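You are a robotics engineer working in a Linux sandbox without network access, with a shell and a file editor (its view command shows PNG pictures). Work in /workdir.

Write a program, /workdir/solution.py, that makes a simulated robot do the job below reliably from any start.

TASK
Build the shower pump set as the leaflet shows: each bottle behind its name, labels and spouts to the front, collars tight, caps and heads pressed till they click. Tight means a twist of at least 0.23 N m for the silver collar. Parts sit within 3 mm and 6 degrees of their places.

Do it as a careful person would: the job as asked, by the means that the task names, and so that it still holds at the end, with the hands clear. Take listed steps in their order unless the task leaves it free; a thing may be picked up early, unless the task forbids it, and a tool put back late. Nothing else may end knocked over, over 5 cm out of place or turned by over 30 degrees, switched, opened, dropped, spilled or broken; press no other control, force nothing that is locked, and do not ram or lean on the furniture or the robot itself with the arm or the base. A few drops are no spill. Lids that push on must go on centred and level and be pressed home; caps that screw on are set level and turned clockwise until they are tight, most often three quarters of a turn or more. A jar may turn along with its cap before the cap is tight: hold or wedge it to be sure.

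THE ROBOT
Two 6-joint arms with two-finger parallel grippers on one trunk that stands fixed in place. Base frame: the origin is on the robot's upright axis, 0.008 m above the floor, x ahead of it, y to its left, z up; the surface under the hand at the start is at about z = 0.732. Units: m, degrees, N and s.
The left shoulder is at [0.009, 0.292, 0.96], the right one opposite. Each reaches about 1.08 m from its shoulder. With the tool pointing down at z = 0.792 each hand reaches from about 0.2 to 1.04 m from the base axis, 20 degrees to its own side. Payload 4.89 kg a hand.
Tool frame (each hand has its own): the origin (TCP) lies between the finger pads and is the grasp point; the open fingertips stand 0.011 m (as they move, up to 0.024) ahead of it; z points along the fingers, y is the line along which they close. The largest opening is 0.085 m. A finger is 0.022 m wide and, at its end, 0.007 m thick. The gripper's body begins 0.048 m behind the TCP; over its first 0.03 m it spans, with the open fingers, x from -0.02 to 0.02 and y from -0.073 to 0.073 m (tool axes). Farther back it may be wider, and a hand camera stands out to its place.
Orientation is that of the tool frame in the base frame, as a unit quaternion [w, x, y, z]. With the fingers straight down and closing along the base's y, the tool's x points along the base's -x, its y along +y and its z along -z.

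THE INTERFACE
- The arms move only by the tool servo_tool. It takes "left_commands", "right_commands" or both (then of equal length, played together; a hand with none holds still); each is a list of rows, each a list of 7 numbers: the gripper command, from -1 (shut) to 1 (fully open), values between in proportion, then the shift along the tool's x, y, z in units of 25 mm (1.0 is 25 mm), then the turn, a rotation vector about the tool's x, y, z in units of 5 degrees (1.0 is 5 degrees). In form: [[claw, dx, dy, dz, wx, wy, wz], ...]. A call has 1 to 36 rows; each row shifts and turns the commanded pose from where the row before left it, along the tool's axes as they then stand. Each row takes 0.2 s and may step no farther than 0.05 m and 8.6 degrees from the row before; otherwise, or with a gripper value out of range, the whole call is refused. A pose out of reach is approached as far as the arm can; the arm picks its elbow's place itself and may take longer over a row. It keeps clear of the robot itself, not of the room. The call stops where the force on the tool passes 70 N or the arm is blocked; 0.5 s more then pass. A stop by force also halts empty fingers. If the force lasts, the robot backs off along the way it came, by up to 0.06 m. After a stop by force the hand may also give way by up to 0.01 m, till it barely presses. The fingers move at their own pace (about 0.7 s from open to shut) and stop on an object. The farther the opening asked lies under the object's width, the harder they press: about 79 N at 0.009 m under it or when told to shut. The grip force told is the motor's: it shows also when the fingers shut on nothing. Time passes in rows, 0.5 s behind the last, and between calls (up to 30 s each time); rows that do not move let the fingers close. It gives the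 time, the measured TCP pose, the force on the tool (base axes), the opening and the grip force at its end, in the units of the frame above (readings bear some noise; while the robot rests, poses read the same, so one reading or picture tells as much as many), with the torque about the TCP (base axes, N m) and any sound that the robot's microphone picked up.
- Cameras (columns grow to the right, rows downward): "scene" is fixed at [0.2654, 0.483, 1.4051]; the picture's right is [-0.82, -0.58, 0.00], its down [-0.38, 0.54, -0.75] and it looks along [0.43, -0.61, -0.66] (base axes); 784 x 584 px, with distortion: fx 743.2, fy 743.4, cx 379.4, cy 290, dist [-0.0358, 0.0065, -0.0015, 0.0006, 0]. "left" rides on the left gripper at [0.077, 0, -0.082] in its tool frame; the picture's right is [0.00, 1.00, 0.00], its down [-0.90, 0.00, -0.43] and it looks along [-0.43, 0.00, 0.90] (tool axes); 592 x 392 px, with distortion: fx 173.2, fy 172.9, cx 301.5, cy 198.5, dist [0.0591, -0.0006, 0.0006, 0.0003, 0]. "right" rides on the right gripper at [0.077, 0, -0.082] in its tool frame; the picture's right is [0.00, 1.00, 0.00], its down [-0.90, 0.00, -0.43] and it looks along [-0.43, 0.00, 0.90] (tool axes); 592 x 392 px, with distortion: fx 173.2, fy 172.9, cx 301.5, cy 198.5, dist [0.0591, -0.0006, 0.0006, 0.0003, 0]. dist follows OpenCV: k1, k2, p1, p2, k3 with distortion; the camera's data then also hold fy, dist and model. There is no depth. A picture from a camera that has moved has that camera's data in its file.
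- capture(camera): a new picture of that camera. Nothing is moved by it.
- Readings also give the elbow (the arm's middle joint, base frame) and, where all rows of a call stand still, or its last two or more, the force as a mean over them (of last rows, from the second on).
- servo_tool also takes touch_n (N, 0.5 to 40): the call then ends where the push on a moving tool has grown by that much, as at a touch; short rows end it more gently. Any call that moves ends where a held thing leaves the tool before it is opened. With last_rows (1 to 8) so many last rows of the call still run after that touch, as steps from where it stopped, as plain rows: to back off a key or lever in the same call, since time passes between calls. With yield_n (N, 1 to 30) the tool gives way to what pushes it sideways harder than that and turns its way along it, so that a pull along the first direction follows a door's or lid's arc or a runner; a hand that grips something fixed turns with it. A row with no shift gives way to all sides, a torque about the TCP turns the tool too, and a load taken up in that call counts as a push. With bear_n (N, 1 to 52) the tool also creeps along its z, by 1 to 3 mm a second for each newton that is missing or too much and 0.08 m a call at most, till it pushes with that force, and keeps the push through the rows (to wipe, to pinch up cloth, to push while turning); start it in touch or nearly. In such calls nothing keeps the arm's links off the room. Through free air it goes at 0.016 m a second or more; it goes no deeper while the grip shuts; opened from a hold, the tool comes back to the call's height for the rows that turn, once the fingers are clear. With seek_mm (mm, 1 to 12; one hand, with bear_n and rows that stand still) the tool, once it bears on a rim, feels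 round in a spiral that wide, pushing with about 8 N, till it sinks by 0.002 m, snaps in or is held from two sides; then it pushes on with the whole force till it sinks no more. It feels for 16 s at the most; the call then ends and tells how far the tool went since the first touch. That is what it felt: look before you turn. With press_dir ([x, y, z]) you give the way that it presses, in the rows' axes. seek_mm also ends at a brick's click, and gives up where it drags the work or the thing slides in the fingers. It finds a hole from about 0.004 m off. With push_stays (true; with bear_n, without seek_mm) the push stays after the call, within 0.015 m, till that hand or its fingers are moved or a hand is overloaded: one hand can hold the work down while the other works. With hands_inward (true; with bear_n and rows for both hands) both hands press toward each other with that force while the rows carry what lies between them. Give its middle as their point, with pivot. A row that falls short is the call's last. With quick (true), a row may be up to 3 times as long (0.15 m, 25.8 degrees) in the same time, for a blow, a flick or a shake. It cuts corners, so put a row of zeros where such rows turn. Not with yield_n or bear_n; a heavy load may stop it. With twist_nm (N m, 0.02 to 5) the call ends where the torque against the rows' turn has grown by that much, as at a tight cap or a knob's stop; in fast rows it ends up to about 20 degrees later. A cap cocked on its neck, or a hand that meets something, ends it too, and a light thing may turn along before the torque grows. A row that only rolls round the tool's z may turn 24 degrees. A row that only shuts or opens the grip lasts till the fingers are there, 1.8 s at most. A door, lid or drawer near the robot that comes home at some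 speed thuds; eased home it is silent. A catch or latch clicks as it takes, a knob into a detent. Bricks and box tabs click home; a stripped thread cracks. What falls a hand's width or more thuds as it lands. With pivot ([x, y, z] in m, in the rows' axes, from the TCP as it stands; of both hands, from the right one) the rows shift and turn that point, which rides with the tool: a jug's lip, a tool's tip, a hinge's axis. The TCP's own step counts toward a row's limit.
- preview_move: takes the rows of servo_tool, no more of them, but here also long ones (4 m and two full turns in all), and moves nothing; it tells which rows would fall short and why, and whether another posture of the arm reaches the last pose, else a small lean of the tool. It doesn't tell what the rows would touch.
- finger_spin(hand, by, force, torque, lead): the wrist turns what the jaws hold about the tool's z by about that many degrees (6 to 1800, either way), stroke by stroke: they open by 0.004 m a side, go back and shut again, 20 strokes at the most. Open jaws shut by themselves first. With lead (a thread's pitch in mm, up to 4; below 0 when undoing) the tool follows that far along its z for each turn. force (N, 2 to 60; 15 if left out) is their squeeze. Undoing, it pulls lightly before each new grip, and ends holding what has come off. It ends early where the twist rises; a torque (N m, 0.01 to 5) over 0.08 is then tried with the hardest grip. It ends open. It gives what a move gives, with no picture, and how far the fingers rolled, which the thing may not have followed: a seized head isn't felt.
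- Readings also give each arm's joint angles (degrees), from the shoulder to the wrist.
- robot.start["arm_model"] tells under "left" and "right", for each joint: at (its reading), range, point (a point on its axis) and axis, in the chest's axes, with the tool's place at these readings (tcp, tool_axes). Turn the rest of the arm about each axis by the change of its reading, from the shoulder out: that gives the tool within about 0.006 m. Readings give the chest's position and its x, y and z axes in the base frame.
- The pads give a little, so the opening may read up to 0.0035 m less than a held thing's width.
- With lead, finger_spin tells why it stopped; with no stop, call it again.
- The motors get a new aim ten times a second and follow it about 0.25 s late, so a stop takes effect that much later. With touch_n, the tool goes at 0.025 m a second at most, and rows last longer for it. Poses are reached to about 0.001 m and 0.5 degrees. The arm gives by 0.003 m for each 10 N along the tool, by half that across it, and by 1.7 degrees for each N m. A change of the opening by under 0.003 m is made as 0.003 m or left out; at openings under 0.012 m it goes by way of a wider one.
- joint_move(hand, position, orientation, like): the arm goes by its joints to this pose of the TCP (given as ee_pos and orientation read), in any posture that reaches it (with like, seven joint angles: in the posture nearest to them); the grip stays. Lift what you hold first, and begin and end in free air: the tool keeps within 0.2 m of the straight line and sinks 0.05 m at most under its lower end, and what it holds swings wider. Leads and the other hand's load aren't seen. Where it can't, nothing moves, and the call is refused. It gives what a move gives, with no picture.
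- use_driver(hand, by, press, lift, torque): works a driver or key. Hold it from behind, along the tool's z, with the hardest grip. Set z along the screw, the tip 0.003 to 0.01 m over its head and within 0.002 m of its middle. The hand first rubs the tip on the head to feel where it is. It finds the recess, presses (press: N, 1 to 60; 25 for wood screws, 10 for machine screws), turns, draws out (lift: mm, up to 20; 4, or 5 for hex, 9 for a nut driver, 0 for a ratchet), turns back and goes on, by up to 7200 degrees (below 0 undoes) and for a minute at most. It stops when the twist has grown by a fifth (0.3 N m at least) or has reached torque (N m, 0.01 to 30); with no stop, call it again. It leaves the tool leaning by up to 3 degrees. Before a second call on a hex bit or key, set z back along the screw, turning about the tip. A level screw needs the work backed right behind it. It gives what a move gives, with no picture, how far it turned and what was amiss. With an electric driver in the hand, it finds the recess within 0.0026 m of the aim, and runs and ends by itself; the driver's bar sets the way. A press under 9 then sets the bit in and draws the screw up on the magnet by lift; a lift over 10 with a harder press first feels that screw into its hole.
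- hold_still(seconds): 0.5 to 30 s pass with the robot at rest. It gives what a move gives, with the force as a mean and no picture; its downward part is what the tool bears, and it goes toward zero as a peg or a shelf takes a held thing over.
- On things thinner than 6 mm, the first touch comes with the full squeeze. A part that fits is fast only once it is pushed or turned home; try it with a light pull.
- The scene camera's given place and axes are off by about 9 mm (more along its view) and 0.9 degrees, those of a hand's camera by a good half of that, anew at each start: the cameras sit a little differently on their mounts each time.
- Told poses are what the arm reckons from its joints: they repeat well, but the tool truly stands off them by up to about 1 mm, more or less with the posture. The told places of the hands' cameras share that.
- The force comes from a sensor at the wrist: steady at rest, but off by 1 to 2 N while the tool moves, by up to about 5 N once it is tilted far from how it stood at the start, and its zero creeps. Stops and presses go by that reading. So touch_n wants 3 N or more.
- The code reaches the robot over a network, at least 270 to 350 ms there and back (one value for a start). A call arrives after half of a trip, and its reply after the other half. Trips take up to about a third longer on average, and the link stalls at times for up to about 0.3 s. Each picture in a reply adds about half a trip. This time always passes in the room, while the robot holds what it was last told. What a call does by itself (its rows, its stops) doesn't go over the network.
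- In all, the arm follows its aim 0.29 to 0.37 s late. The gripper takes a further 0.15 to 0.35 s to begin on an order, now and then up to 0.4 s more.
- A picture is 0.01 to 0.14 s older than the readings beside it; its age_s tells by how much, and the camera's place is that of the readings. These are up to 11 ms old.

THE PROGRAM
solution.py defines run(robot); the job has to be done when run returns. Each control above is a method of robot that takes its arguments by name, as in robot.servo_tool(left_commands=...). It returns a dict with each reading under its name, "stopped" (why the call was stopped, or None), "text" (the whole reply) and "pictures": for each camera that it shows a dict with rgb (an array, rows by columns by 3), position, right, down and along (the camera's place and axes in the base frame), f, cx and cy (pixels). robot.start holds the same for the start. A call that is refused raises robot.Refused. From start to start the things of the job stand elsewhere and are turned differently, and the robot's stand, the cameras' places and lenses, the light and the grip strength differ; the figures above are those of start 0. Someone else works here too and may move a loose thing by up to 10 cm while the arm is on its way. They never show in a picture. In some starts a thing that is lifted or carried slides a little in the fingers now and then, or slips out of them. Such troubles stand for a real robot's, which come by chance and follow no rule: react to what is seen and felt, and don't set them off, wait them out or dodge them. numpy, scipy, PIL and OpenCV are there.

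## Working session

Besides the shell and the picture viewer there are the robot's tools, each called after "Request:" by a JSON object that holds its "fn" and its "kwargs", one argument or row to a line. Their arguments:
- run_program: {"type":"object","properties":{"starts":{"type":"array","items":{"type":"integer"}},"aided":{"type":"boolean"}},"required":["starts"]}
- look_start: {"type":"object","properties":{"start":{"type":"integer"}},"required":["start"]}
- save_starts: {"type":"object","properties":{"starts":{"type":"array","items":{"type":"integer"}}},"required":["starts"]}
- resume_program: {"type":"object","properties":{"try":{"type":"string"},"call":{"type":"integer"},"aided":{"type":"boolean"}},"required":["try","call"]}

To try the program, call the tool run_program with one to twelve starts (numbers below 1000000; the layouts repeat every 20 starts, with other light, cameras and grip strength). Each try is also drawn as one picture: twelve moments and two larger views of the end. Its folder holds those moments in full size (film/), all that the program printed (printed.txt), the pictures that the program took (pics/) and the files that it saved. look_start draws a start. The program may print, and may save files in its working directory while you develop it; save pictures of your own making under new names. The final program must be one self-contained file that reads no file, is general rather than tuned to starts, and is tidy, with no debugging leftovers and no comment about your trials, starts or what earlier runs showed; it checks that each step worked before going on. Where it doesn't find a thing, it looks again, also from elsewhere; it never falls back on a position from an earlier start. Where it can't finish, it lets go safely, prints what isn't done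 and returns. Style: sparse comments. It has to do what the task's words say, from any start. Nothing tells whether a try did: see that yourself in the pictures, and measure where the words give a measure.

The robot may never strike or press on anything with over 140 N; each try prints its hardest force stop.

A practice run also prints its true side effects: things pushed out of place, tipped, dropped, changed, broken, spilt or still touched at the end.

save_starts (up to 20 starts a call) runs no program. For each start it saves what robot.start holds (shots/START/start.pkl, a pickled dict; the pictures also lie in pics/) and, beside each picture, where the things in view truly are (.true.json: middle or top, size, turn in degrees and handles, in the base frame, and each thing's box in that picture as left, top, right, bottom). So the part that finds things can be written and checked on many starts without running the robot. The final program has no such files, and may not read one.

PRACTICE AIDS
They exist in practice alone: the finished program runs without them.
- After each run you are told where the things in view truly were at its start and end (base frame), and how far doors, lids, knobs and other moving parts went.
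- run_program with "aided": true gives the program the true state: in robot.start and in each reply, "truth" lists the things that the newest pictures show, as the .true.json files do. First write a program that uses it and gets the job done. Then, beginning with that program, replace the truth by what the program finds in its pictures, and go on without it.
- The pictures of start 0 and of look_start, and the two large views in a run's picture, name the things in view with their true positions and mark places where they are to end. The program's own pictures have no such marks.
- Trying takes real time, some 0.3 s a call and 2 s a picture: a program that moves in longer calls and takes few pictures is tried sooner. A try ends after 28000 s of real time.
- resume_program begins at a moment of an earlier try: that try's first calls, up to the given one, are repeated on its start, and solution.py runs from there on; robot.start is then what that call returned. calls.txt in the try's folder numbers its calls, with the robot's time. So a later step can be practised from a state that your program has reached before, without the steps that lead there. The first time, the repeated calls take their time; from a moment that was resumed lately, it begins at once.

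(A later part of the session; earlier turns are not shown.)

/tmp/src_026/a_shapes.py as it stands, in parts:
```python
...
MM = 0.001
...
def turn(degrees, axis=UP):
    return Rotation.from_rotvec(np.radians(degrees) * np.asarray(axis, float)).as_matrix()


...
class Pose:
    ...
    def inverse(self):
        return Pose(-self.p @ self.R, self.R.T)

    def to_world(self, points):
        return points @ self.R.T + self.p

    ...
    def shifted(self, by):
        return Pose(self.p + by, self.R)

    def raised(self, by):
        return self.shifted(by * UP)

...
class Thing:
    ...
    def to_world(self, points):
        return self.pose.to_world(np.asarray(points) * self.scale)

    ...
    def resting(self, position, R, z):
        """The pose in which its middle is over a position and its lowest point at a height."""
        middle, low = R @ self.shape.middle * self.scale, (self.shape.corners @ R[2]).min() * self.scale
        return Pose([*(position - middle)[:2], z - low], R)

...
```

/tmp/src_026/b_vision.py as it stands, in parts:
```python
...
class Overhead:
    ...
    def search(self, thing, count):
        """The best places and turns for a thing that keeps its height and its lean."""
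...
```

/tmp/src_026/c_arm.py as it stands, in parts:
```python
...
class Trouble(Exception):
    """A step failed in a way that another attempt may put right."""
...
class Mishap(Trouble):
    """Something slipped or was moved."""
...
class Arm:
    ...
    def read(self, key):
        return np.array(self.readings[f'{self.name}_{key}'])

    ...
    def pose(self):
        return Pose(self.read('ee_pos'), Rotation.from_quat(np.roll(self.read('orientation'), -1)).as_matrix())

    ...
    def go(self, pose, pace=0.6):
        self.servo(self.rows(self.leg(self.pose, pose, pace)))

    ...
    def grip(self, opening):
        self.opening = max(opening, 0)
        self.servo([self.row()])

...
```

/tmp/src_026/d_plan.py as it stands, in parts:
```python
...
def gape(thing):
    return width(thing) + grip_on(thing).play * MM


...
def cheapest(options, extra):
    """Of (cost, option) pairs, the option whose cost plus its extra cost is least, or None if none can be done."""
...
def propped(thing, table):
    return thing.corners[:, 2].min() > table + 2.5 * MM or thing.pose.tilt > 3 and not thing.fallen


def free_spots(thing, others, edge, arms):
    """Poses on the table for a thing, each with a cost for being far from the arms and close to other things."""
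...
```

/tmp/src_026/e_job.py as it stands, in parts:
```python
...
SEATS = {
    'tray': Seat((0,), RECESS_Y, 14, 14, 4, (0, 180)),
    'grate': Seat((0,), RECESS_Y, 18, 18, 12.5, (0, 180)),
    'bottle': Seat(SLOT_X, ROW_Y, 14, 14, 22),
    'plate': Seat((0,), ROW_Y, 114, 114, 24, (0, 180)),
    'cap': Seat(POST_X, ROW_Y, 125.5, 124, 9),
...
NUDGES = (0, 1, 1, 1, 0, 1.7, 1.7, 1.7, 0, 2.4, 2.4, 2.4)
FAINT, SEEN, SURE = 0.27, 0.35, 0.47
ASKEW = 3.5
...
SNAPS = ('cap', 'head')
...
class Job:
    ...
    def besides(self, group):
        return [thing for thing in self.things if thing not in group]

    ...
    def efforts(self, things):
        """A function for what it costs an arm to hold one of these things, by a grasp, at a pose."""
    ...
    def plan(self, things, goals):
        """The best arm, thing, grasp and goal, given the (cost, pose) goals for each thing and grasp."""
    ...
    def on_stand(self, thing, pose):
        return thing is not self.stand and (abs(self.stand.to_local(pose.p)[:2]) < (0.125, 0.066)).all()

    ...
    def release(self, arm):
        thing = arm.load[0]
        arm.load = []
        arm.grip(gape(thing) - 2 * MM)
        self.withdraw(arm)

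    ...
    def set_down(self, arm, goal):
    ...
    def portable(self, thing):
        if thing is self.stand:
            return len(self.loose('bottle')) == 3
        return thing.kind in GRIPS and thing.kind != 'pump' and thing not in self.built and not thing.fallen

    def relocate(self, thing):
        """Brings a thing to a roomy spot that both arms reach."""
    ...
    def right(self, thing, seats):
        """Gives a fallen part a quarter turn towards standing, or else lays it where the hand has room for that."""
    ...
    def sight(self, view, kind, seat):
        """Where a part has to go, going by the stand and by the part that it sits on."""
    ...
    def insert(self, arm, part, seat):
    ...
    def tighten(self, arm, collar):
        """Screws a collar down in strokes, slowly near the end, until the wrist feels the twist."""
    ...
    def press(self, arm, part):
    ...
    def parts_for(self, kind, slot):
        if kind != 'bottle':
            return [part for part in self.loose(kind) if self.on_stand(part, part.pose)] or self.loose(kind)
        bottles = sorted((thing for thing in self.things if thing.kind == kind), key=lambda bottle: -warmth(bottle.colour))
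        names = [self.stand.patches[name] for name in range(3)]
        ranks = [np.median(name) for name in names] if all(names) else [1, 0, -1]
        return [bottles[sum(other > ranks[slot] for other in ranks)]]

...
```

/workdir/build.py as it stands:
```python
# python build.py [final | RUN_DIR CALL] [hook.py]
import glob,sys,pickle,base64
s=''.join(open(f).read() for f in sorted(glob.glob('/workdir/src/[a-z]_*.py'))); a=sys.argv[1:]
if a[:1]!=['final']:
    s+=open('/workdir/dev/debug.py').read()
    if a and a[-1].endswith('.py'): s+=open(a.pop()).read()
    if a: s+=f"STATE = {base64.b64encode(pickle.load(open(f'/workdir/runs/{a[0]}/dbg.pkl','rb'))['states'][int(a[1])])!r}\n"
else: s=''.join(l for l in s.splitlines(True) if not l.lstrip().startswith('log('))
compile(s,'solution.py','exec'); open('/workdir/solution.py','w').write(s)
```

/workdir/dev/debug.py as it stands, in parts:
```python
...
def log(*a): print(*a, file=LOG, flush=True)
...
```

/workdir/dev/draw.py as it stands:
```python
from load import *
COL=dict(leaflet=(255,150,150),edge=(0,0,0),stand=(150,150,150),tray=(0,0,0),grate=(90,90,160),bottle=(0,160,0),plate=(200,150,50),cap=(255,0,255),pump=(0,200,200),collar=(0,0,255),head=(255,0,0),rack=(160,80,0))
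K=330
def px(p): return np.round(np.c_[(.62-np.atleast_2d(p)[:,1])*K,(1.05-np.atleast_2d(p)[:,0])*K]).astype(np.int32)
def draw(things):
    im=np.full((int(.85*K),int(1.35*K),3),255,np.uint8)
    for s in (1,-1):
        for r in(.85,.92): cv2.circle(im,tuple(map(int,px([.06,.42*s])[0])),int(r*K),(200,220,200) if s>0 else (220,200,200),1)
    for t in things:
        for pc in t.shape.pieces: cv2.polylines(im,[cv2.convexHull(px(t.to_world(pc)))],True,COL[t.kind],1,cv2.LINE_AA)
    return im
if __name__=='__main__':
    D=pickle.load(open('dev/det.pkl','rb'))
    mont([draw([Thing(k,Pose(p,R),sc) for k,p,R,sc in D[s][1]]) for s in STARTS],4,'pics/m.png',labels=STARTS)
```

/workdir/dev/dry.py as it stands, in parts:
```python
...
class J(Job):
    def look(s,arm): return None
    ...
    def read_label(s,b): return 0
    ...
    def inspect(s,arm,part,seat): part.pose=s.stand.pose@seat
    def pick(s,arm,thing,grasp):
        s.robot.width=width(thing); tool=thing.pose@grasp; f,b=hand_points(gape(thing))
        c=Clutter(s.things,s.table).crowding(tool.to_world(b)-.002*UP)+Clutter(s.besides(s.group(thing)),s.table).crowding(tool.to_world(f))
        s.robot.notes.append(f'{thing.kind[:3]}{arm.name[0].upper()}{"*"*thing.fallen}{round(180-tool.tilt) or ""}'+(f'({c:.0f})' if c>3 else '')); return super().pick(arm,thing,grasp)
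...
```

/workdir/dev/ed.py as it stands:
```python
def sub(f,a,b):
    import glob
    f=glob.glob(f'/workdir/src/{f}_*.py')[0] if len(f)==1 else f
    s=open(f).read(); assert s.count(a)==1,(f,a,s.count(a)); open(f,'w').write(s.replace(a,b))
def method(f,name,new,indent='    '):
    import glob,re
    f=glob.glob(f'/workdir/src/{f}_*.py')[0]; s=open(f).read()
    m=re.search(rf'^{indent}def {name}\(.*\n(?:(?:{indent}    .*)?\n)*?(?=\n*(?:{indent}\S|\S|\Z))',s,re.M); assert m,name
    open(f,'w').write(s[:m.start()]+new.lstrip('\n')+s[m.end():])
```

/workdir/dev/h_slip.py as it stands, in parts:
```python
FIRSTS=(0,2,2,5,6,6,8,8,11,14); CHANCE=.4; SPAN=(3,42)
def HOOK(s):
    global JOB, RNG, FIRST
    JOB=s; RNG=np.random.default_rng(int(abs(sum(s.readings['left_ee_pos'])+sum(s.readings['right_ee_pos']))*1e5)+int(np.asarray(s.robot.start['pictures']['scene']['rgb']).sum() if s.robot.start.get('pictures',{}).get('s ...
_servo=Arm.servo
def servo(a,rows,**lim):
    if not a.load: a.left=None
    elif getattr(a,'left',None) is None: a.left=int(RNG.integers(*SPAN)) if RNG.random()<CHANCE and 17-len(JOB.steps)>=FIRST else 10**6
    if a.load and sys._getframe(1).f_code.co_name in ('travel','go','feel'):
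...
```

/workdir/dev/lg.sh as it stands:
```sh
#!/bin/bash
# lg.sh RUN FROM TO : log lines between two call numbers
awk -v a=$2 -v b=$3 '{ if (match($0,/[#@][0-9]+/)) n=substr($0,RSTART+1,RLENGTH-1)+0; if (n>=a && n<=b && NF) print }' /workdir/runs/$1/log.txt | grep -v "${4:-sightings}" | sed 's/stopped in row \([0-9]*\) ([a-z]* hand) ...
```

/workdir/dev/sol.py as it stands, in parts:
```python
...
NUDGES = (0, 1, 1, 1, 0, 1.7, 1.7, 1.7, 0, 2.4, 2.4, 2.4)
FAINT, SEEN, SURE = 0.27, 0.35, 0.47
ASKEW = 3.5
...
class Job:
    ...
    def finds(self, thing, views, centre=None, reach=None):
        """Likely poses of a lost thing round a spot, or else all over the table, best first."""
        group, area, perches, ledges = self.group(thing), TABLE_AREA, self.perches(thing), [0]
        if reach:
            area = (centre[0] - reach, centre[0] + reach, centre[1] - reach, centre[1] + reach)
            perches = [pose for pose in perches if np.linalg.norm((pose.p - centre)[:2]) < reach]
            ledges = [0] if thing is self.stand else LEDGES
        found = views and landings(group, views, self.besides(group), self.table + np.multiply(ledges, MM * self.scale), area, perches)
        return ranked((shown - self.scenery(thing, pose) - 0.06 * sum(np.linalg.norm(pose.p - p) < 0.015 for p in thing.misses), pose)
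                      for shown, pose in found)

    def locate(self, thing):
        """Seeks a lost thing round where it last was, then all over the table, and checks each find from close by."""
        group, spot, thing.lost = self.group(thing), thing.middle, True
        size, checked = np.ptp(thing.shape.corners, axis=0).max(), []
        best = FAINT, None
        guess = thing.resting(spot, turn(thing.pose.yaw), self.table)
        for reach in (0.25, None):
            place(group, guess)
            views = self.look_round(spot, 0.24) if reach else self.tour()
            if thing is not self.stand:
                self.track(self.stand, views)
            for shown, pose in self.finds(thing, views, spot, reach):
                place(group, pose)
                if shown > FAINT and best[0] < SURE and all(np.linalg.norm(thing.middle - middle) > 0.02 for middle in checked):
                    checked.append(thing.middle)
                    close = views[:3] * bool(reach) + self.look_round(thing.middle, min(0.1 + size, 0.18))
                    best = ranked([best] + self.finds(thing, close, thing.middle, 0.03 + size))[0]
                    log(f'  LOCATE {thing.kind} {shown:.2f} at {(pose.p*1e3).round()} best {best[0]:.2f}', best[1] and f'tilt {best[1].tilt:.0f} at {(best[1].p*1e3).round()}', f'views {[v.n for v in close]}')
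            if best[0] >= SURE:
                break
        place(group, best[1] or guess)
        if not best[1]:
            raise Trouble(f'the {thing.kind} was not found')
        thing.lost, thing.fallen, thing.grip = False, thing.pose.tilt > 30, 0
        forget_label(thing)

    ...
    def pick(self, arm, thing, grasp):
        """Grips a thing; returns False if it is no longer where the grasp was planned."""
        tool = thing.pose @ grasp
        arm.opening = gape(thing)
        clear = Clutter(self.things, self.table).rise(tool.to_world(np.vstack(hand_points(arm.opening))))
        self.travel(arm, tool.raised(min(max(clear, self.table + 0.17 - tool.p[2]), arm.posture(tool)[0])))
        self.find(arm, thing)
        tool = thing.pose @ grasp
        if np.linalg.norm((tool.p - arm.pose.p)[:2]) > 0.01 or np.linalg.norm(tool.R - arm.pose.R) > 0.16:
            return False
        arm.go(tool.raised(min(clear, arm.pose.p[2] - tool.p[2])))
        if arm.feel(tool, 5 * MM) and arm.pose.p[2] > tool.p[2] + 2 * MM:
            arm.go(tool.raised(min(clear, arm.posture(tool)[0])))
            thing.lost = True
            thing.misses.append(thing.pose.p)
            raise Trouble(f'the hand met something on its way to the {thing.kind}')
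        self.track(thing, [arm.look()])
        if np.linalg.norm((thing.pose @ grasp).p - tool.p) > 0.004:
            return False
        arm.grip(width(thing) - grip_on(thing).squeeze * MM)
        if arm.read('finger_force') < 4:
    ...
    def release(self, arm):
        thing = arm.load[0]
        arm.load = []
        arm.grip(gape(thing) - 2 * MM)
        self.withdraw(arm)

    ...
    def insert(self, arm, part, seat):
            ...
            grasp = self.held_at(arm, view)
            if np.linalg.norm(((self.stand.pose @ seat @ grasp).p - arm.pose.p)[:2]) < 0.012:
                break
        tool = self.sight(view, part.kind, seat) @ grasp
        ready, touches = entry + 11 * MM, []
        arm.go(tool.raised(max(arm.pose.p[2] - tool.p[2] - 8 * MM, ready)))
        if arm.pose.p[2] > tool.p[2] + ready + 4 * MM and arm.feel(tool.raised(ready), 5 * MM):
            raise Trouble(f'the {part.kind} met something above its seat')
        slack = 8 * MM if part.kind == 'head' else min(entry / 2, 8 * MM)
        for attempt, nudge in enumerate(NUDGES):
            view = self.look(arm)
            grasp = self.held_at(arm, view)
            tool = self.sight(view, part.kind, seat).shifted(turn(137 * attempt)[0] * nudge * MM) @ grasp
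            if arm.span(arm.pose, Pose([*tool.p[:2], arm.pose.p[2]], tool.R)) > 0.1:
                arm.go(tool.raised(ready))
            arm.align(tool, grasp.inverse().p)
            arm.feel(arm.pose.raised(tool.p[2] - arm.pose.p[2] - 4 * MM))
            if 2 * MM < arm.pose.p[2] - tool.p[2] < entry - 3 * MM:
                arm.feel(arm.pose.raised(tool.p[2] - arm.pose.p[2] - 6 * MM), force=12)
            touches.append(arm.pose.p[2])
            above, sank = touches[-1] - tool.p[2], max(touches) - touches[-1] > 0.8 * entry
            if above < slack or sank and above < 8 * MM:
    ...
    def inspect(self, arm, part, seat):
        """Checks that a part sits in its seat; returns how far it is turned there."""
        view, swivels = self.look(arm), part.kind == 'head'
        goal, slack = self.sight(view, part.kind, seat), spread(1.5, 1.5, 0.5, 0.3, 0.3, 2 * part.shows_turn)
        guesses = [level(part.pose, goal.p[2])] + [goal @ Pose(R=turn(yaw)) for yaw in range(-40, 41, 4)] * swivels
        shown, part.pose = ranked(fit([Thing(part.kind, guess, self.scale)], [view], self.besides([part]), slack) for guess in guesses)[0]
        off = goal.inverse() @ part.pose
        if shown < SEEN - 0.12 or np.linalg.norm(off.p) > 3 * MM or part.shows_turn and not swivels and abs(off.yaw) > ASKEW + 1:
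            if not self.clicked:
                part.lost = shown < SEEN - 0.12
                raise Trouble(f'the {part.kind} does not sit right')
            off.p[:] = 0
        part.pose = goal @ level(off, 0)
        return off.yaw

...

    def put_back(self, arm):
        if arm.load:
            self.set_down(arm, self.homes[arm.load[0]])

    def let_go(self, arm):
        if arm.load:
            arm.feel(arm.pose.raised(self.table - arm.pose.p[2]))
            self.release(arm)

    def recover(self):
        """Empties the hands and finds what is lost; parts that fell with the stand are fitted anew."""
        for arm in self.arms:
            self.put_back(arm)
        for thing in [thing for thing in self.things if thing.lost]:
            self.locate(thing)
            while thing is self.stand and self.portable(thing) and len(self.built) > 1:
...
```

```bash
cd /workdir && dev/lg.sh 026_start118 24 44 "held_at\|sightings" | cut -c1-125; grep -h "^table" runs/026_start118/log.txt; cat > /tmp/a.py <<'EOF'
import glob,re
for d in sorted(glob.glob('runs/026*')):
    L=open(d+'/log.txt').read(); table,scale=map(float,re.search(r'table (\S+) scale (\S+)',L).groups()); out=[]
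    for b in L.split('== install')[1:]:
        k=b.split()[1]
        if k not in('tray','grate','bottle') or '\n insert' not in b: continue
        a,c=b.split('\n insert ',1); z0=float(re.findall(r'grip n1.*?-> \S+ \S+ (\S+)',a)[-1]); c=c.split('\n release')[0]
        out.append(k[:2]+' '+' '.join(f"{float(z)-z0-dict(tray=14,grate=18,bottle=14)[k]*scale:.1f}" for z in re.findall(r'feel n.*?-> \S+ \S+ (\S+).*stopped',c)))
    print(d[-3:],' | '.join(out))
EOF
python /tmp/a.py
```

```text
#24 t77 l feel n6 g51 -> 423.0 -202.4 772.5 y91.8 F -0.1 0.1 0.2 T -0.01 gap 51.3/0  
fit1 @25 track tray 0.72 d -0.1 0.1 0.0 r 0.0 0.0 0.1
#26 t80 l grip n1 g38 -> 422.8 -202.4 772.6 y91.8 F -0.2 0.0 0.5 T -0.01 gap 41.1/17  
insert @26 left tray 422.8 -202.3 742.3 y92 t0 [-0.0 -35.5 13.8 y180 t0]
#27 t84 l travel n17 g38 -> 658.7 -99.3 828.4 y62.9 F 0.1 0.0 -0.4 T 0.0 gap 41.1/18  
fit2 @28 track stand 0.68 d 0.3 -1.3 -0.0 r 0.0 0.0 -0.2
fit6 @28 sight stand 0.85 d 0.2 0.7 1.0 r -0.4 0.0 0.1
#29 t86 l go n2 g38 -> 659.9 -99.4 820.4 y62.9 F -0.4 0.1 -0.3 T 0.02 gap 41.1/18  
#30 t88 l feel n4 g38 -> 660.6 -100.5 801.9 y62.4 F -0.3 -0.1 -0.3 T 0.02 gap 41.1/18  
fit10 @31 sight stand 0.83 d -0.2 0.6 1.7 r -0.2 -0.1 0.2
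#32 t90 l align n1 g38 -> 659.5 -100.4 800.8 y62.9 F 0.0 0.1 -0.7 T 0.03 gap 41.1/18  
#33 t91 l align n1 g38 -> 660.5 -100.5 799.7 y62.9 F 0.2 0.1 -0.4 T 0.03 gap 41.1/18  
#34 t92 l align n1 g38 -> 659.3 -100.6 798.6 y62.4 F -0.1 -0.1 -0.6 T 0.02 gap 41.1/18  
#35 t94 l feel n7 g38 -> 659.6 -100.5 790.6 y62.4 F 0.1 0.0 0.2 T 0.01 gap 41.1/18 STOP7 touch
#36 t95 l go n2 g38 -> 660.2 -99.8 802.6 y62.9 F 0.1 0.2 -0.9 T -0.02 gap 41.1/17  
fit14 @37 sight stand 0.81 d -0.4 0.1 1.6 r -0.2 -0.1 0.0
#38 t97 l align n1 g38 -> 660.0 -100.7 801.2 y62.9 F -0.3 0.1 -0.7 T 0.0 gap 41.1/18  
#39 t98 l align n1 g38 -> 659.0 -101.6 801.2 y62.9 F -0.3 -0.1 -0.6 T -0.01 gap 41.1/18  
#40 t101 l feel n8 g38 -> 659.2 -101.6 788.6 y62.9 F -0.3 0.3 0.7 T 0.01 gap 41.1/18 STOP8 touch
release @40 left
#41 t102 l grip n1 g49 -> 658.5 -101.5 788.0 y62.4 F -2.5 1.2 -0.6 T 0.05 gap 49.3/0  
#42 t104 l go n3 g49 -> 659.0 -101.8 820.9 y62.4 F 0.1 0.4 -0.2 T -0.02 gap 49.6/0  
inspect @42 left tray 658.3 -101.0 759.6 y63 t0 [-0.0 -35.5 13.8 y180 t0]
fit15 @43 sight stand 0.85 d 0.4 -1.3 1.4 r -0.3 -0.1 -0.2
fit16 @43 <genexpr> tray 0.60 d -0.8 -1.1 0.7 r -0.0 0.5 -0.5
OFF tray 2.5 -0.6 0.0 -0.2
== install @43 grate 0
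pick @43 right grate 442.0 -448.7 742.3 y127 t0 [0.0 0.0 32.9 y-90 t180]
#44 t112 l park n33 g49 -> 377.5 617.3 1083.5 y0.5 F -0.1 -0.2 -0.5 T 0.0 gap 49.6/0  
table 0.7423 scale 0.985 
112 tr -0.0 | gr -0.6 | bo -0.0 | bo 20.5 20.5 19.6 19.5 | bo -0.0
113 tr -0.0 | gr 11.3 -0.0 | bo 0.2 | bo -0.0 | bo -0.0
114 tr 0.0 | gr 0.1 | bo  | bo  | bo 19.5 21.1 0.2
115 tr 0.7 | gr 0.3 | bo 21.9 0.4 | bo -0.0 | bo -0.2
116 tr 0.1 | gr -0.5 | bo 0.2 | bo 0.1 | bo -0.2
117 tr 0.2 | gr -0.3 | bo 0.1 | bo -0.1 | bo 
118 tr 4.2 2.2 | gr 15.1 2.4
119 tr 0.1 | gr 11.2 11.2 -0.6 | bo 0.1 | bo 5.0 | bo -0.0
120 tr 4.8 0.1 | gr -0.3 | bo 0.2 | bo  | bo 21.4 21.2 20.4 20.2 -0.6
121 tr 0.4 | gr -0.2 | bo -0.1 | bo 0.1 | bo 0.0
122 tr  | tr -0.1 | gr -0.1 | bo  | bo 21.4 0.5 | bo -0.1
123 tr  | tr  | tr -3.2 -5.9 | gr 0.3 | bo 22.8 22.2 22.4 | bo 0.2 | bo -0.1
```

```bash
cd /workdir && cat > dev/offs.py <<'EOF'
import glob,re,sys,collections,numpy as np
O=collections.defaultdict(list); Z=collections.defaultdict(list)
for d in sorted(sum((glob.glob(f'runs/{p}*') for p in sys.argv[1:]),[])):
    L=open(d+'/log.txt').read()
    for k,x,y,a in re.findall(r'OFF (\w+) (\S+) (\S+) \S+ (\S+)',L): O[k].append(np.hypot(float(x),float(y)))
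    for b in L.split('== install')[1:]:
        Z[b.split()[1]]+=[float(z) for z in re.findall(r'sight stand \S+ d \S+ \S+ (\S+)',b)]
for k in O: print(k,len(O[k]),np.round(np.percentile(O[k],[50,90]),1),np.sort(O[k])[-6:].round(1),'sight dz',np.round(np.percentile(Z[k],[2,50,98]),1))
EOF
python dev/offs.py 022 025 026; dev/lg.sh 026_start112 425 436; dev/lg.sh 026_start123 533 553 "held_at" | cut -c1-120
```

```text
tray 33 [0.6 1.1] [0.9 1.1 1.1 1.1 1.3 2.6] sight dz [0.1 0.8 1.8]
grate 33 [0.6 1. ] [0.9 0.9 1.  1.  1.4 1.6] sight dz [-0.3  0.3  1.2]
bottle 88 [0.5 1. ] [1.2 1.3 1.3 1.4 1.5 2.6] sight dz [-0.1  0.7  1.8]
plate 28 [0.6 1.2] [1.  1.1 1.1 1.3 1.4 1.4] sight dz [-0.7  0.3  1.2]
cap 55 [0.8 1.5] [1.6 1.8 2.1 2.4 2.6 2.7] sight dz [-0.9  0.1  1.3]
pump 72 [0.8 1.5] [1.6 1.6 1.8 1.8 1.9 2. ] sight dz [-1.1  0.1  1.1]
head 67 [0.8 1.3] [1.4 1.5 1.7 1.7 1.8 2. ] sight dz [-1.3 -0.1  1.2]
#425 t1115 l park n28 g37 -> 381.5 621.4 1077.1 y-0.2 F -0.8 -0.7 -0.9 T -0.04 gap 37.2/0  
#426 t1124 r travel n36 g31 -> 581.6 -341.6 906.7 y7.7 F -0.5 -1.2 0.9 T -0.03 gap 30.8/0  
#427 t1125 r travel n1 g31 -> 581.6 -341.7 906.8 y7.7 F -0.5 -1.3 0.7 T -0.03 gap 30.8/0  
fit280 @428 track head 0.82 d 0.7 -1.0 0.0 r 0.0 0.0 0.2
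#429 t1130 r go n16 g31 -> 581.6 -342.8 799.7 y8.3 F 0.3 -0.7 0.9 T 0.0 gap 30.8/0  
#430 t1133 r feel n8 g31 -> 582.4 -343.1 764.2 y8.7 F 0.4 -0.4 1.6 T -0.02 gap 30.8/0  
fit281 @431 track head 0.06 d 0.3 -2.3 0.0 r 0.0 0.0 -2.0
fit282 @431 track head 0.02 d -5.0 5.9 0.0 r 0.0 0.0 5.8
#432 t1135 r grip n1 g12 -> 582.4 -343.1 764.2 y8.7 F 0.3 -0.1 1.3 T -0.01 gap 12.0/0  
#433 t1137 r grip n1 g9 -> 582.4 -343.1 764.2 y8.7 F 0.2 -0.3 1.3 T -0.02 gap 8.0/0  
#434 t1139 r grip n1 g31 -> 582.4 -343.1 764.2 y8.7 F 0.3 -0.3 1.4 T -0.02 gap 30.8/0  
TROUBLE ('head', 0) the head was not gripped
locate @434 head 582.0 -342.5 737.0 y-82 t0
#435 t1145 r travel n24 g60 -> 564.4 -344.9 976.8 y-80.3 F 0.4 -0.8 0.7 T -0.03 gap 60.0/0  
#533 t1382 l grip n1 g14 -> 761.3 -56.8 773.7 y-31.1 F 0.2 -1.2 1.0 T 0.02 gap 23.3/58  
insert @533 left head 761.3 -56.8 746.1 y-121 t0 [64.9 35.6 181.0 y0 t0]
#534 t1391 l travel n36 g14 -> 548.2 94.3 978.5 y-173.8 F 0.9 -0.7 0.1 T 0.02 gap 23.3/58  
#535 t1392 l travel n1 g14 -> 548.3 94.3 978.5 y-173.8 F 0.9 -0.7 0.3 T 0.02 gap 23.3/58  
fit396 @536 track stand 0.68 d -0.3 -0.4 0.0 r -0.0 0.0 -0.0
fit400 @536 sight stand 0.68 d -0.9 0.1 0.8 r 0.1 -0.4 0.1
fit401 @536 sight pump 0.62 d -0.3 -0.4 -0.0 r -0.1 0.0 -0.0
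#537 t1394 l go n2 g14 -> 547.5 96.9 971.3 y-174.4 F 0.1 -0.3 0.5 T 0.03 gap 23.3/58  
fit405 @538 sight stand 0.68 d -1.2 -0.3 0.7 r 0.1 -0.3 0.0
fit406 @538 sight pump 0.59 d -0.4 -0.5 -0.0 r -0.0 0.0 -0.0
#539 t1396 l go n2 g14 -> 548.6 96.1 968.4 y-173.9 F 0.0 -0.8 0.0 T 0.02 gap 23.3/59  
#540 t1398 l align n1 g14 -> 547.3 95.7 967.1 y-173.9 F 0.2 -0.4 0.3 T 0.03 gap 23.3/58  
#541 t1399 l align n1 g14 -> 547.3 96.7 966.3 y-173.9 F 0.5 -0.8 -0.2 T 0.03 gap 23.3/58  
#542 t1400 l align n1 g14 -> 547.2 97.0 965.2 y-173.9 F 0.7 -0.6 -0.2 T 0.03 gap 23.3/58  
#543 t1402 l feel n6 g14 -> 547.5 96.4 956.5 y-173.9 F -0.1 0.1 1.2 T 0.02 gap 23.3/58 STOP6 touch
#544 t1404 l push n3 g14 -> 547.8 96.3 956.2 y-173.9 F -0.9 0.6 8.4 T 0.01 gap 23.3/59  
#545 t1405 l push n3 g14 -> 548.4 96.0 955.1 y-173.9 F -1.8 1.3 14.8 T 0.02 gap 23.3/59  
#546 t1407 l push n3 g14 -> 548.6 96.1 953.3 y-173.9 F -2.8 1.4 21.1 T 0.02 gap 23.3/58  
#547 t1409 l push n3 g14 -> 548.7 96.0 952.6 y-173.9 F -3.6 2.0 28.1 T 0.02 gap 23.3/58  
#548 t1410 l push n3 g14 -> 548.8 96.0 951.3 y-173.9 F -3.2 0.8 35.0 T 0.01 gap 23.3/59  
#549 t1412 l push n3 g14 -> 549.3 95.9 948.0 y-173.9 F -2.9 1.1 36.6 T 0.03 gap 23.3/58  
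#550 t1414 l push n3 g14 -> 549.5 96.0 943.0 y-173.9 F -1.7 0.7 35.1 T 0.03 gap 22.8/56  
#551 t1415 l push n2 g14 -> 549.2 96.2 942.9 y-173.9 F 1.7 -0.9 12.0 T 0.01 gap 22.8/56  
PUSH head 34 False
release @551 left
#552 t1417 l grip n1 g31 -> 549.2 96.2 942.9 y-173.9 F 0.5 -0.3 0.7 T 0.02 gap 30.5/0  
#553 t1419 l go n3 g31 -> 548.2 96.5 975.1 y-173.9 F 0.3 -0.2 0.2 T -0.01 gap 30.5/0  
inspect @553 left head 550.3 96.4 915.7 y96 t0 [64.9 35.6 181.0 y0 t0]
```

```bash
cd /workdir && cat > /tmp/e.py <<'EOF'
import sys; sys.path.insert(0,'dev')
from ed import *
sub('e','best = FAINT, None','best = FAINT - MISS * len(thing.misses), None')
sub('e','- 0.06 * sum(np.linalg.norm(pose.p - p)','- MISS * sum(np.linalg.norm(pose.p - p)')
sub('e','FAINT, SEEN, SURE = 0.27, 0.35, 0.47','FAINT, SEEN, SURE, MISS = 0.27, 0.35, 0.47, 0.06')
sub('e','''        arm.opening = gape(thing)
        clear =''','''        arm.opening = gape(thing) - 4 * MM * self.on_stand(thing, thing.pose)
        clear =''')
sub('e','arm.pose.p[2] > tool.p[2] + 2 * MM:\n            arm.go(tool.raised(min(clear','arm.pose.p[2] > tool.p[2] + 4 * MM:\n            arm.go(tool.raised(min(clear')
sub('e','''        arm.grip(gape(thing) - 2 * MM)
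''','''        arm.grip(gape(thing) - (4 if thing.kind == 'tray' else 2) * MM)
''')
sub('e','''        slack = 8 * MM if part.kind == 'head' else min(entry / 2, 8 * MM)
''','''        slack = dict(head=8 * MM, tray=1.4 * MM).get(part.kind, min(entry / 2, 8 * MM))
''')
sub('e','''            tool = self.sight(view, part.kind, seat).shifted(turn(137 * attempt)[0] * nudge * MM) @ grasp
''','''            goal = self.sight(view, part.kind, seat).shifted(turn(137 * attempt)[0] * nudge * MM)
            tool = goal.raised(self.table + seat.p[2] - goal.p[2]) @ grasp
''')
sub('e','''        if shown < SEEN - 0.12 or np.linalg.norm(off.p) > 3 * MM or part.shows_turn and not swivels and abs(off.yaw) > ASKEW + 1:
''','''        astray = np.linalg.norm(off.p) > (2 if part.kind == 'tray' else 3) * MM
        if shown < SEEN - 0.12 or astray or part.shows_turn and not swivels and abs(off.yaw) > ASKEW + 1:
''')
method('e','install','''
    def prepare(self, kind, slot):
        """Moves and rights things until an arm can bring a part to this seat; returns that plan."""
        if self.portable(self.stand) and (kind == 'bottle' and not self.has_room or propped(self.stand, self.table)):
            self.relocate(self.stand)
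            self.has_room = True
        for attempt in range(6):
            parts = self.parts_for(kind, slot)
            ready = [part for part in parts if not part.fallen] or parts * (kind == 'pump')
            yaws = [self.read_label(ready[0])] if ready and kind == 'bottle' else SEATS[kind].yaws
            seats = [(0, self.stand.pose @ self.seat(kind, slot, yaw)) for yaw in yaws]
            choice = ready and self.plan(ready, lambda *_: seats)
            if choice:
                return choice
            movable = list(filter(self.portable, (self.stand, parts[0])))
            if parts[0].fallen:
                self.right(parts[0], seats)
            elif movable:
                self.relocate(movable[attempt % len(movable)])
        raise Trouble(f'no arm can bring the {kind} to its place')

    def fasten(self, arm, part, seat, home):
        if part.kind != 'collar' or np.linalg.norm((part.pose.p - self.stand.pose.to_world(seat.p)) * (1, 1, 0.5)) > 4 * MM:
            self.insert(arm, part, seat)
        if part.kind == 'collar':
            self.tighten(arm, part)
            part.pose = self.stand.pose @ home
            return
        self.release(arm)
        part.fallen = False
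        self.inspect(arm, part, home if self.clicked else seat)
        if part.kind == 'bottle' and self.read_label(part) != round(seat.yaw) % 360:
            raise Trouble('the label is not at the front')
        if part.kind in SNAPS and not self.clicked:
            self.inspect(self.press(arm, part), part, home)

    def install(self, kind, slot):
        arm, part, grasp, goal = self.prepare(kind, slot)
        seat = self.stand.pose.inverse() @ goal
        home = seat.raised((SEATS[kind].home - SEATS[kind].rest) * MM * self.scale)
        if not self.pick(arm, part, grasp):
            raise Mishap(f'the {kind} has moved')
        self.readings['sounds'].clear()
        try:
            self.fasten(arm, part, seat, home)
        except Trouble:
            if kind not in SNAPS or not self.clicked:
                raise
            # What has clicked is fast, and lifting it for another attempt would lift the stand.
            arm = min(self.arms, key=lambda arm: np.linalg.norm(arm.pose.p - part.pose.p))
            arm.load, part.lost, part.fallen, part.pose = [part], False, False, self.stand.pose @ home
            with contextlib.suppress(Trouble):
                self.release(arm)
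                self.inspect(arm, part, home)
        self.built.append(part)
''')
method('e','put_back','''
    def put_back(self, arm):
        """Sets what the hand holds where it came from, or on a free spot if that has failed before."""
        for thing in arm.load[:1]:
            goal = self.homes.pop(thing, None) if self.portable(thing) else self.homes.get(thing)
            if not goal:
                effort, grasp = self.efforts([thing]), thing.pose.inverse() @ arm.pose
                spots = free_spots(thing, self.besides(arm.load), self.edge, self.arms)
                if thing.fallen:
                    spots = [(cost, thing.resting(spot.p, thing.pose.R, self.table)) for cost, spot in spots]
                goal = cheapest(spots, lambda spot: effort(arm, thing, grasp, spot))
            if not goal:
                raise Trouble(f'there is no place for the {thing.kind}')
            self.set_down(arm, goal)
''')
EOF
python /tmp/e.py; export OMP_NUM_THREADS=1; python dev/dry.py 20 23 | cut -c1-200; dev/lg.sh 026_start123 24 75 "sightings\|align\| go n\|sight stand" | cut -c1-125
```

```text
20 traL graL staL botL botL botL plaL capL capR pumR pumR pumR colL colL colL heaR heaR heaR | sim 757s calls 258 cpu 18
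23 traL graL staL botL botL botL plaL capR capL pumR10 pumR20 pumR20 colL colL colL heaL heaL heaL | sim 922s calls 282 cpu 21
fit6 @24 track tray 0.59 d 0.8 -0.5 0.0 r 0.0 0.0 -0.2
fit7 @24 track tray 0.59 d 0.8 -0.5 0.0 r 0.0 0.0 -0.2
#25 t77 l grip n1 g41 -> 534.8 153.1 776.4 y27.7 F 0.5 -1.2 0.8 T 0.01 gap 43.9/20  
insert @25 left tray 535.5 153.4 746.1 y28 t0 [0.0 -37.7 14.6 y180 t0]
#26 t82 l travel n36 g41 -> 673.2 98.8 833.3 y27.7 F -0.4 -0.4 1.3 T -0.01 gap 41.3/0 STOP10 held thing left the tool; the co
TROUBLE ('tray', 0) the part slipped out
locate @26 tray 673.6 99.3 803.0 y28 t1
#27 t88 l travel n25 g60 -> 673.3 98.8 986.0 y-80.0 F -0.2 -1.2 0.8 T -0.01 gap 60.0/0  
#29 t93 l travel n17 g60 -> 673.3 98.6 986.0 y-0.1 F 0.3 -0.2 0.4 T -0.01 gap 60.0/0  
#31 t98 l travel n17 g60 -> 673.4 99.5 985.9 y80.4 F 0.1 -0.3 0.5 T 0.0 gap 60.0/0  
#33 t112 l travel n36 g60 -> 600.5 128.3 925.5 y-80.1 F 1.1 -1.0 0.7 T 0.0 gap 60.0/0  
#35 t117 l travel n17 g60 -> 600.1 127.3 926.5 y0.0 F 0.2 -0.4 0.7 T -0.01 gap 60.0/0  
#37 t122 l travel n17 g60 -> 599.8 127.1 925.6 y79.8 F -0.2 -1.0 0.8 T 0.0 gap 60.0/0  
LOCATE tray 0.60 at [600. 128. 746.] best 0.60 tilt 0 at [600. 128. 746.] views [28, 30, 32, 34, 36, 38]
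== install @38 tray 0
pick @38 left tray 599.9 127.5 746.1 y28 t0 [0.0 0.0 30.1 y180 t180]
#39 t132 l travel n15 g54 -> 600.2 128.1 916.5 y28.5 F 0.5 -1.0 0.7 T 0.0 gap 54.0/0  
fit12 @40 track tray 0.60 d -0.0 -0.2 0.0 r -0.0 0.0 -0.1
#42 t140 l feel n6 g54 -> 600.4 127.4 775.8 y28.5 F -0.3 -0.8 1.1 T 0.0 gap 54.0/0  
fit13 @43 track tray 0.56 d 0.5 -0.3 -0.0 r 0.0 -0.0 0.2
fit14 @43 track tray 0.56 d 0.5 -0.3 0.0 r -0.0 -0.0 0.2
#44 t142 l grip n1 g41 -> 600.3 127.5 775.8 y28.0 F -0.4 -0.9 1.3 T 0.01 gap 44.4/20  
insert @44 left tray 600.5 127.6 746.1 y28 t0 [0.0 -37.7 14.6 y180 t0]
#45 t145 l travel n35 g41 -> 666.6 41.2 833.2 y23.7 F -0.6 -0.1 0.9 T -0.01 gap 40.1/0 STOP11 held thing left the tool; the c
TROUBLE ('tray', 0) the part slipped out
locate @45 tray 666.9 41.5 803.5 y24 t0
#46 t151 l travel n24 g60 -> 666.7 40.9 986.4 y-79.8 F 0.7 -0.2 0.1 T -0.01 gap 60.0/0  
#48 t156 l travel n17 g60 -> 666.8 40.9 986.0 y-0.3 F 0.4 -0.5 0.7 T 0.0 gap 60.0/0  
#50 t161 l travel n17 g60 -> 666.9 40.9 986.3 y80.1 F 0.1 -0.8 1.1 T -0.01 gap 60.0/0  
#52 t175 l travel n35 g60 -> 647.9 50.6 926.0 y-79.9 F 0.1 -0.6 0.9 T 0.01 gap 60.0/0  
#54 t180 l travel n17 g60 -> 647.8 50.7 925.9 y-0.1 F 0.7 -1.0 0.9 T -0.01 gap 60.0/0  
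#56 t185 l travel n17 g60 -> 647.9 50.7 926.1 y80.0 F 0.6 -0.6 0.4 T -0.02 gap 60.0/0  
LOCATE tray 0.55 at [648.  51. 757.] best 0.50 tilt 0 at [648.  51. 757.] views [47, 49, 51, 53, 55, 57]
== install @57 tray 0
pick @57 left tray 647.9 50.8 756.5 y24 t0 [0.0 0.0 30.1 y180 t180]
#58 t196 l travel n16 g54 -> 647.9 50.9 916.2 y24.0 F 0.1 -0.7 0.9 T 0.0 gap 54.0/0  
fit19 @59 track tray 0.55 d 2.5 -0.2 0.0 r 0.0 -0.0 0.1
fit20 @59 track tray 0.55 d 2.5 -0.2 0.0 r 0.0 -0.0 0.0
#61 t203 l feel n6 g54 -> 650.3 51.7 786.6 y24.0 F 0.3 -0.7 0.6 T 0.0 gap 54.0/0  
fit25 @62 track tray 0.47 d -0.1 0.1 0.0 r 0.0 -0.0 0.1
fit26 @62 track tray 0.47 d -0.1 0.1 0.0 r -0.0 -0.0 0.1
#63 t205 l grip n1 g41 -> 650.3 51.7 786.9 y24.1 F -0.4 -0.4 1.8 T -0.01 gap 44.4/21  
insert @63 left tray 650.2 51.6 756.5 y24 t0 [0.0 -37.7 14.6 y180 t0]
#64 t212 l travel n28 g41 -> 885.0 118.8 834.2 y-84.0 F 0.7 -0.5 0.1 T -0.01 gap 44.4/22  
fit31 @65 track stand 0.69 d 0.7 -1.8 0.0 r 0.0 0.0 -0.2
fit32 @65 held_at tray 0.57 d 0.6 -1.1 -0.5 r 0.0 1.8 -0.4
fit33 @65 held_at tray 0.57 d 0.6 -1.0 -1.1 r 0.1 2.2 -0.3
fit34 @65 held_at tray 0.60 d 0.8 -0.6 -2.8 r 0.1 3.8 0.0
#67 t216 l feel n4 g41 -> 885.8 119.7 809.0 y-83.5 F 0.5 -0.6 0.9 T 0.01 gap 44.4/22  
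fit36 @68 held_at tray 0.62 d -0.3 0.5 -1.5 r 0.3 0.1 -0.0
fit37 @68 held_at tray 0.65 d -0.4 0.8 -2.7 r 0.1 0.7 0.2
fit38 @68 held_at tray 0.60 d 1.3 0.1 -0.3 r -0.1 3.4 0.8
#70 t220 l feel n8 g41 -> 885.6 119.6 798.3 y-83.5 F 0.5 -0.6 1.3 T 0.0 gap 44.4/22 STOP8 touch
fit40 @72 held_at tray 0.64 d 0.2 0.0 -0.7 r 0.2 0.6 0.2
fit41 @72 held_at tray 0.64 d 0.1 0.1 -0.9 r 0.2 0.6 0.2
fit42 @72 held_at tray 0.64 d 0.1 0.1 -0.9 r 0.2 0.6 0.2
#74 t226 l feel n8 g41 -> 884.2 119.7 795.6 y-84.0 F 0.3 -0.4 1.9 T 0.01 gap 44.4/22 STOP8 touch
release @74 left
#75 t228 l grip n1 g52 -> 884.2 119.7 795.6 y-84.0 F 0.2 -0.4 1.7 T 0.01 gap 51.1/0  
```

```bash
cd /workdir && cat > /tmp/e.py <<'EOF'
import sys; sys.path.insert(0,'dev')
from ed import *
sub('e','''            part.pose = self.stand.pose @ home
            return
''','''            part.pose = self.sight(self.look(arm), part.kind, home)
            return
''')
sub('e','''        slack = dict(head=8 * MM, tray=1.4 * MM).get(part.kind, min(entry / 2, 8 * MM))
        for attempt, nudge in enumerate(NUDGES):
''','''        for attempt, nudge in enumerate(NUDGES):
            slack = dict(head=8 * MM, tray=(1.4 + 0.25 * attempt) * MM).get(part.kind, min(entry / 2, 8 * MM))
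''')
EOF
python /tmp/e.py; export OMP_NUM_THREADS=1; python dev/dry.py 21 22 | cut -c1-200; python build.py dev/h_slip.py; python - <<'EOF'
# dry check of the hook: it may only change the gripper column of rows that the job program made
import re
s=open('/workdir/dev/h_slip.py').read(); print(re.findall(r'_servo\(a,[^\n]*',s))
EOF
```

```text
21 traL graR staL10 botL botL botL plaL10 capL capR pumR10 pumR10 pumR10 colL colL colL heaR heaR heaR | sim 769s calls 264 cpu 19
22 traL graR staL botL botL botL plaL capR capL pumR20 pumR20 pumR20 colL colL colL heaL heaR heaL | sim 946s calls 286 cpu 21
['_servo(a,rows[:k]+[[g]+r[1:] for r in rows[k:k+3]],**lim)', '_servo(a,rows,**lim)']
```

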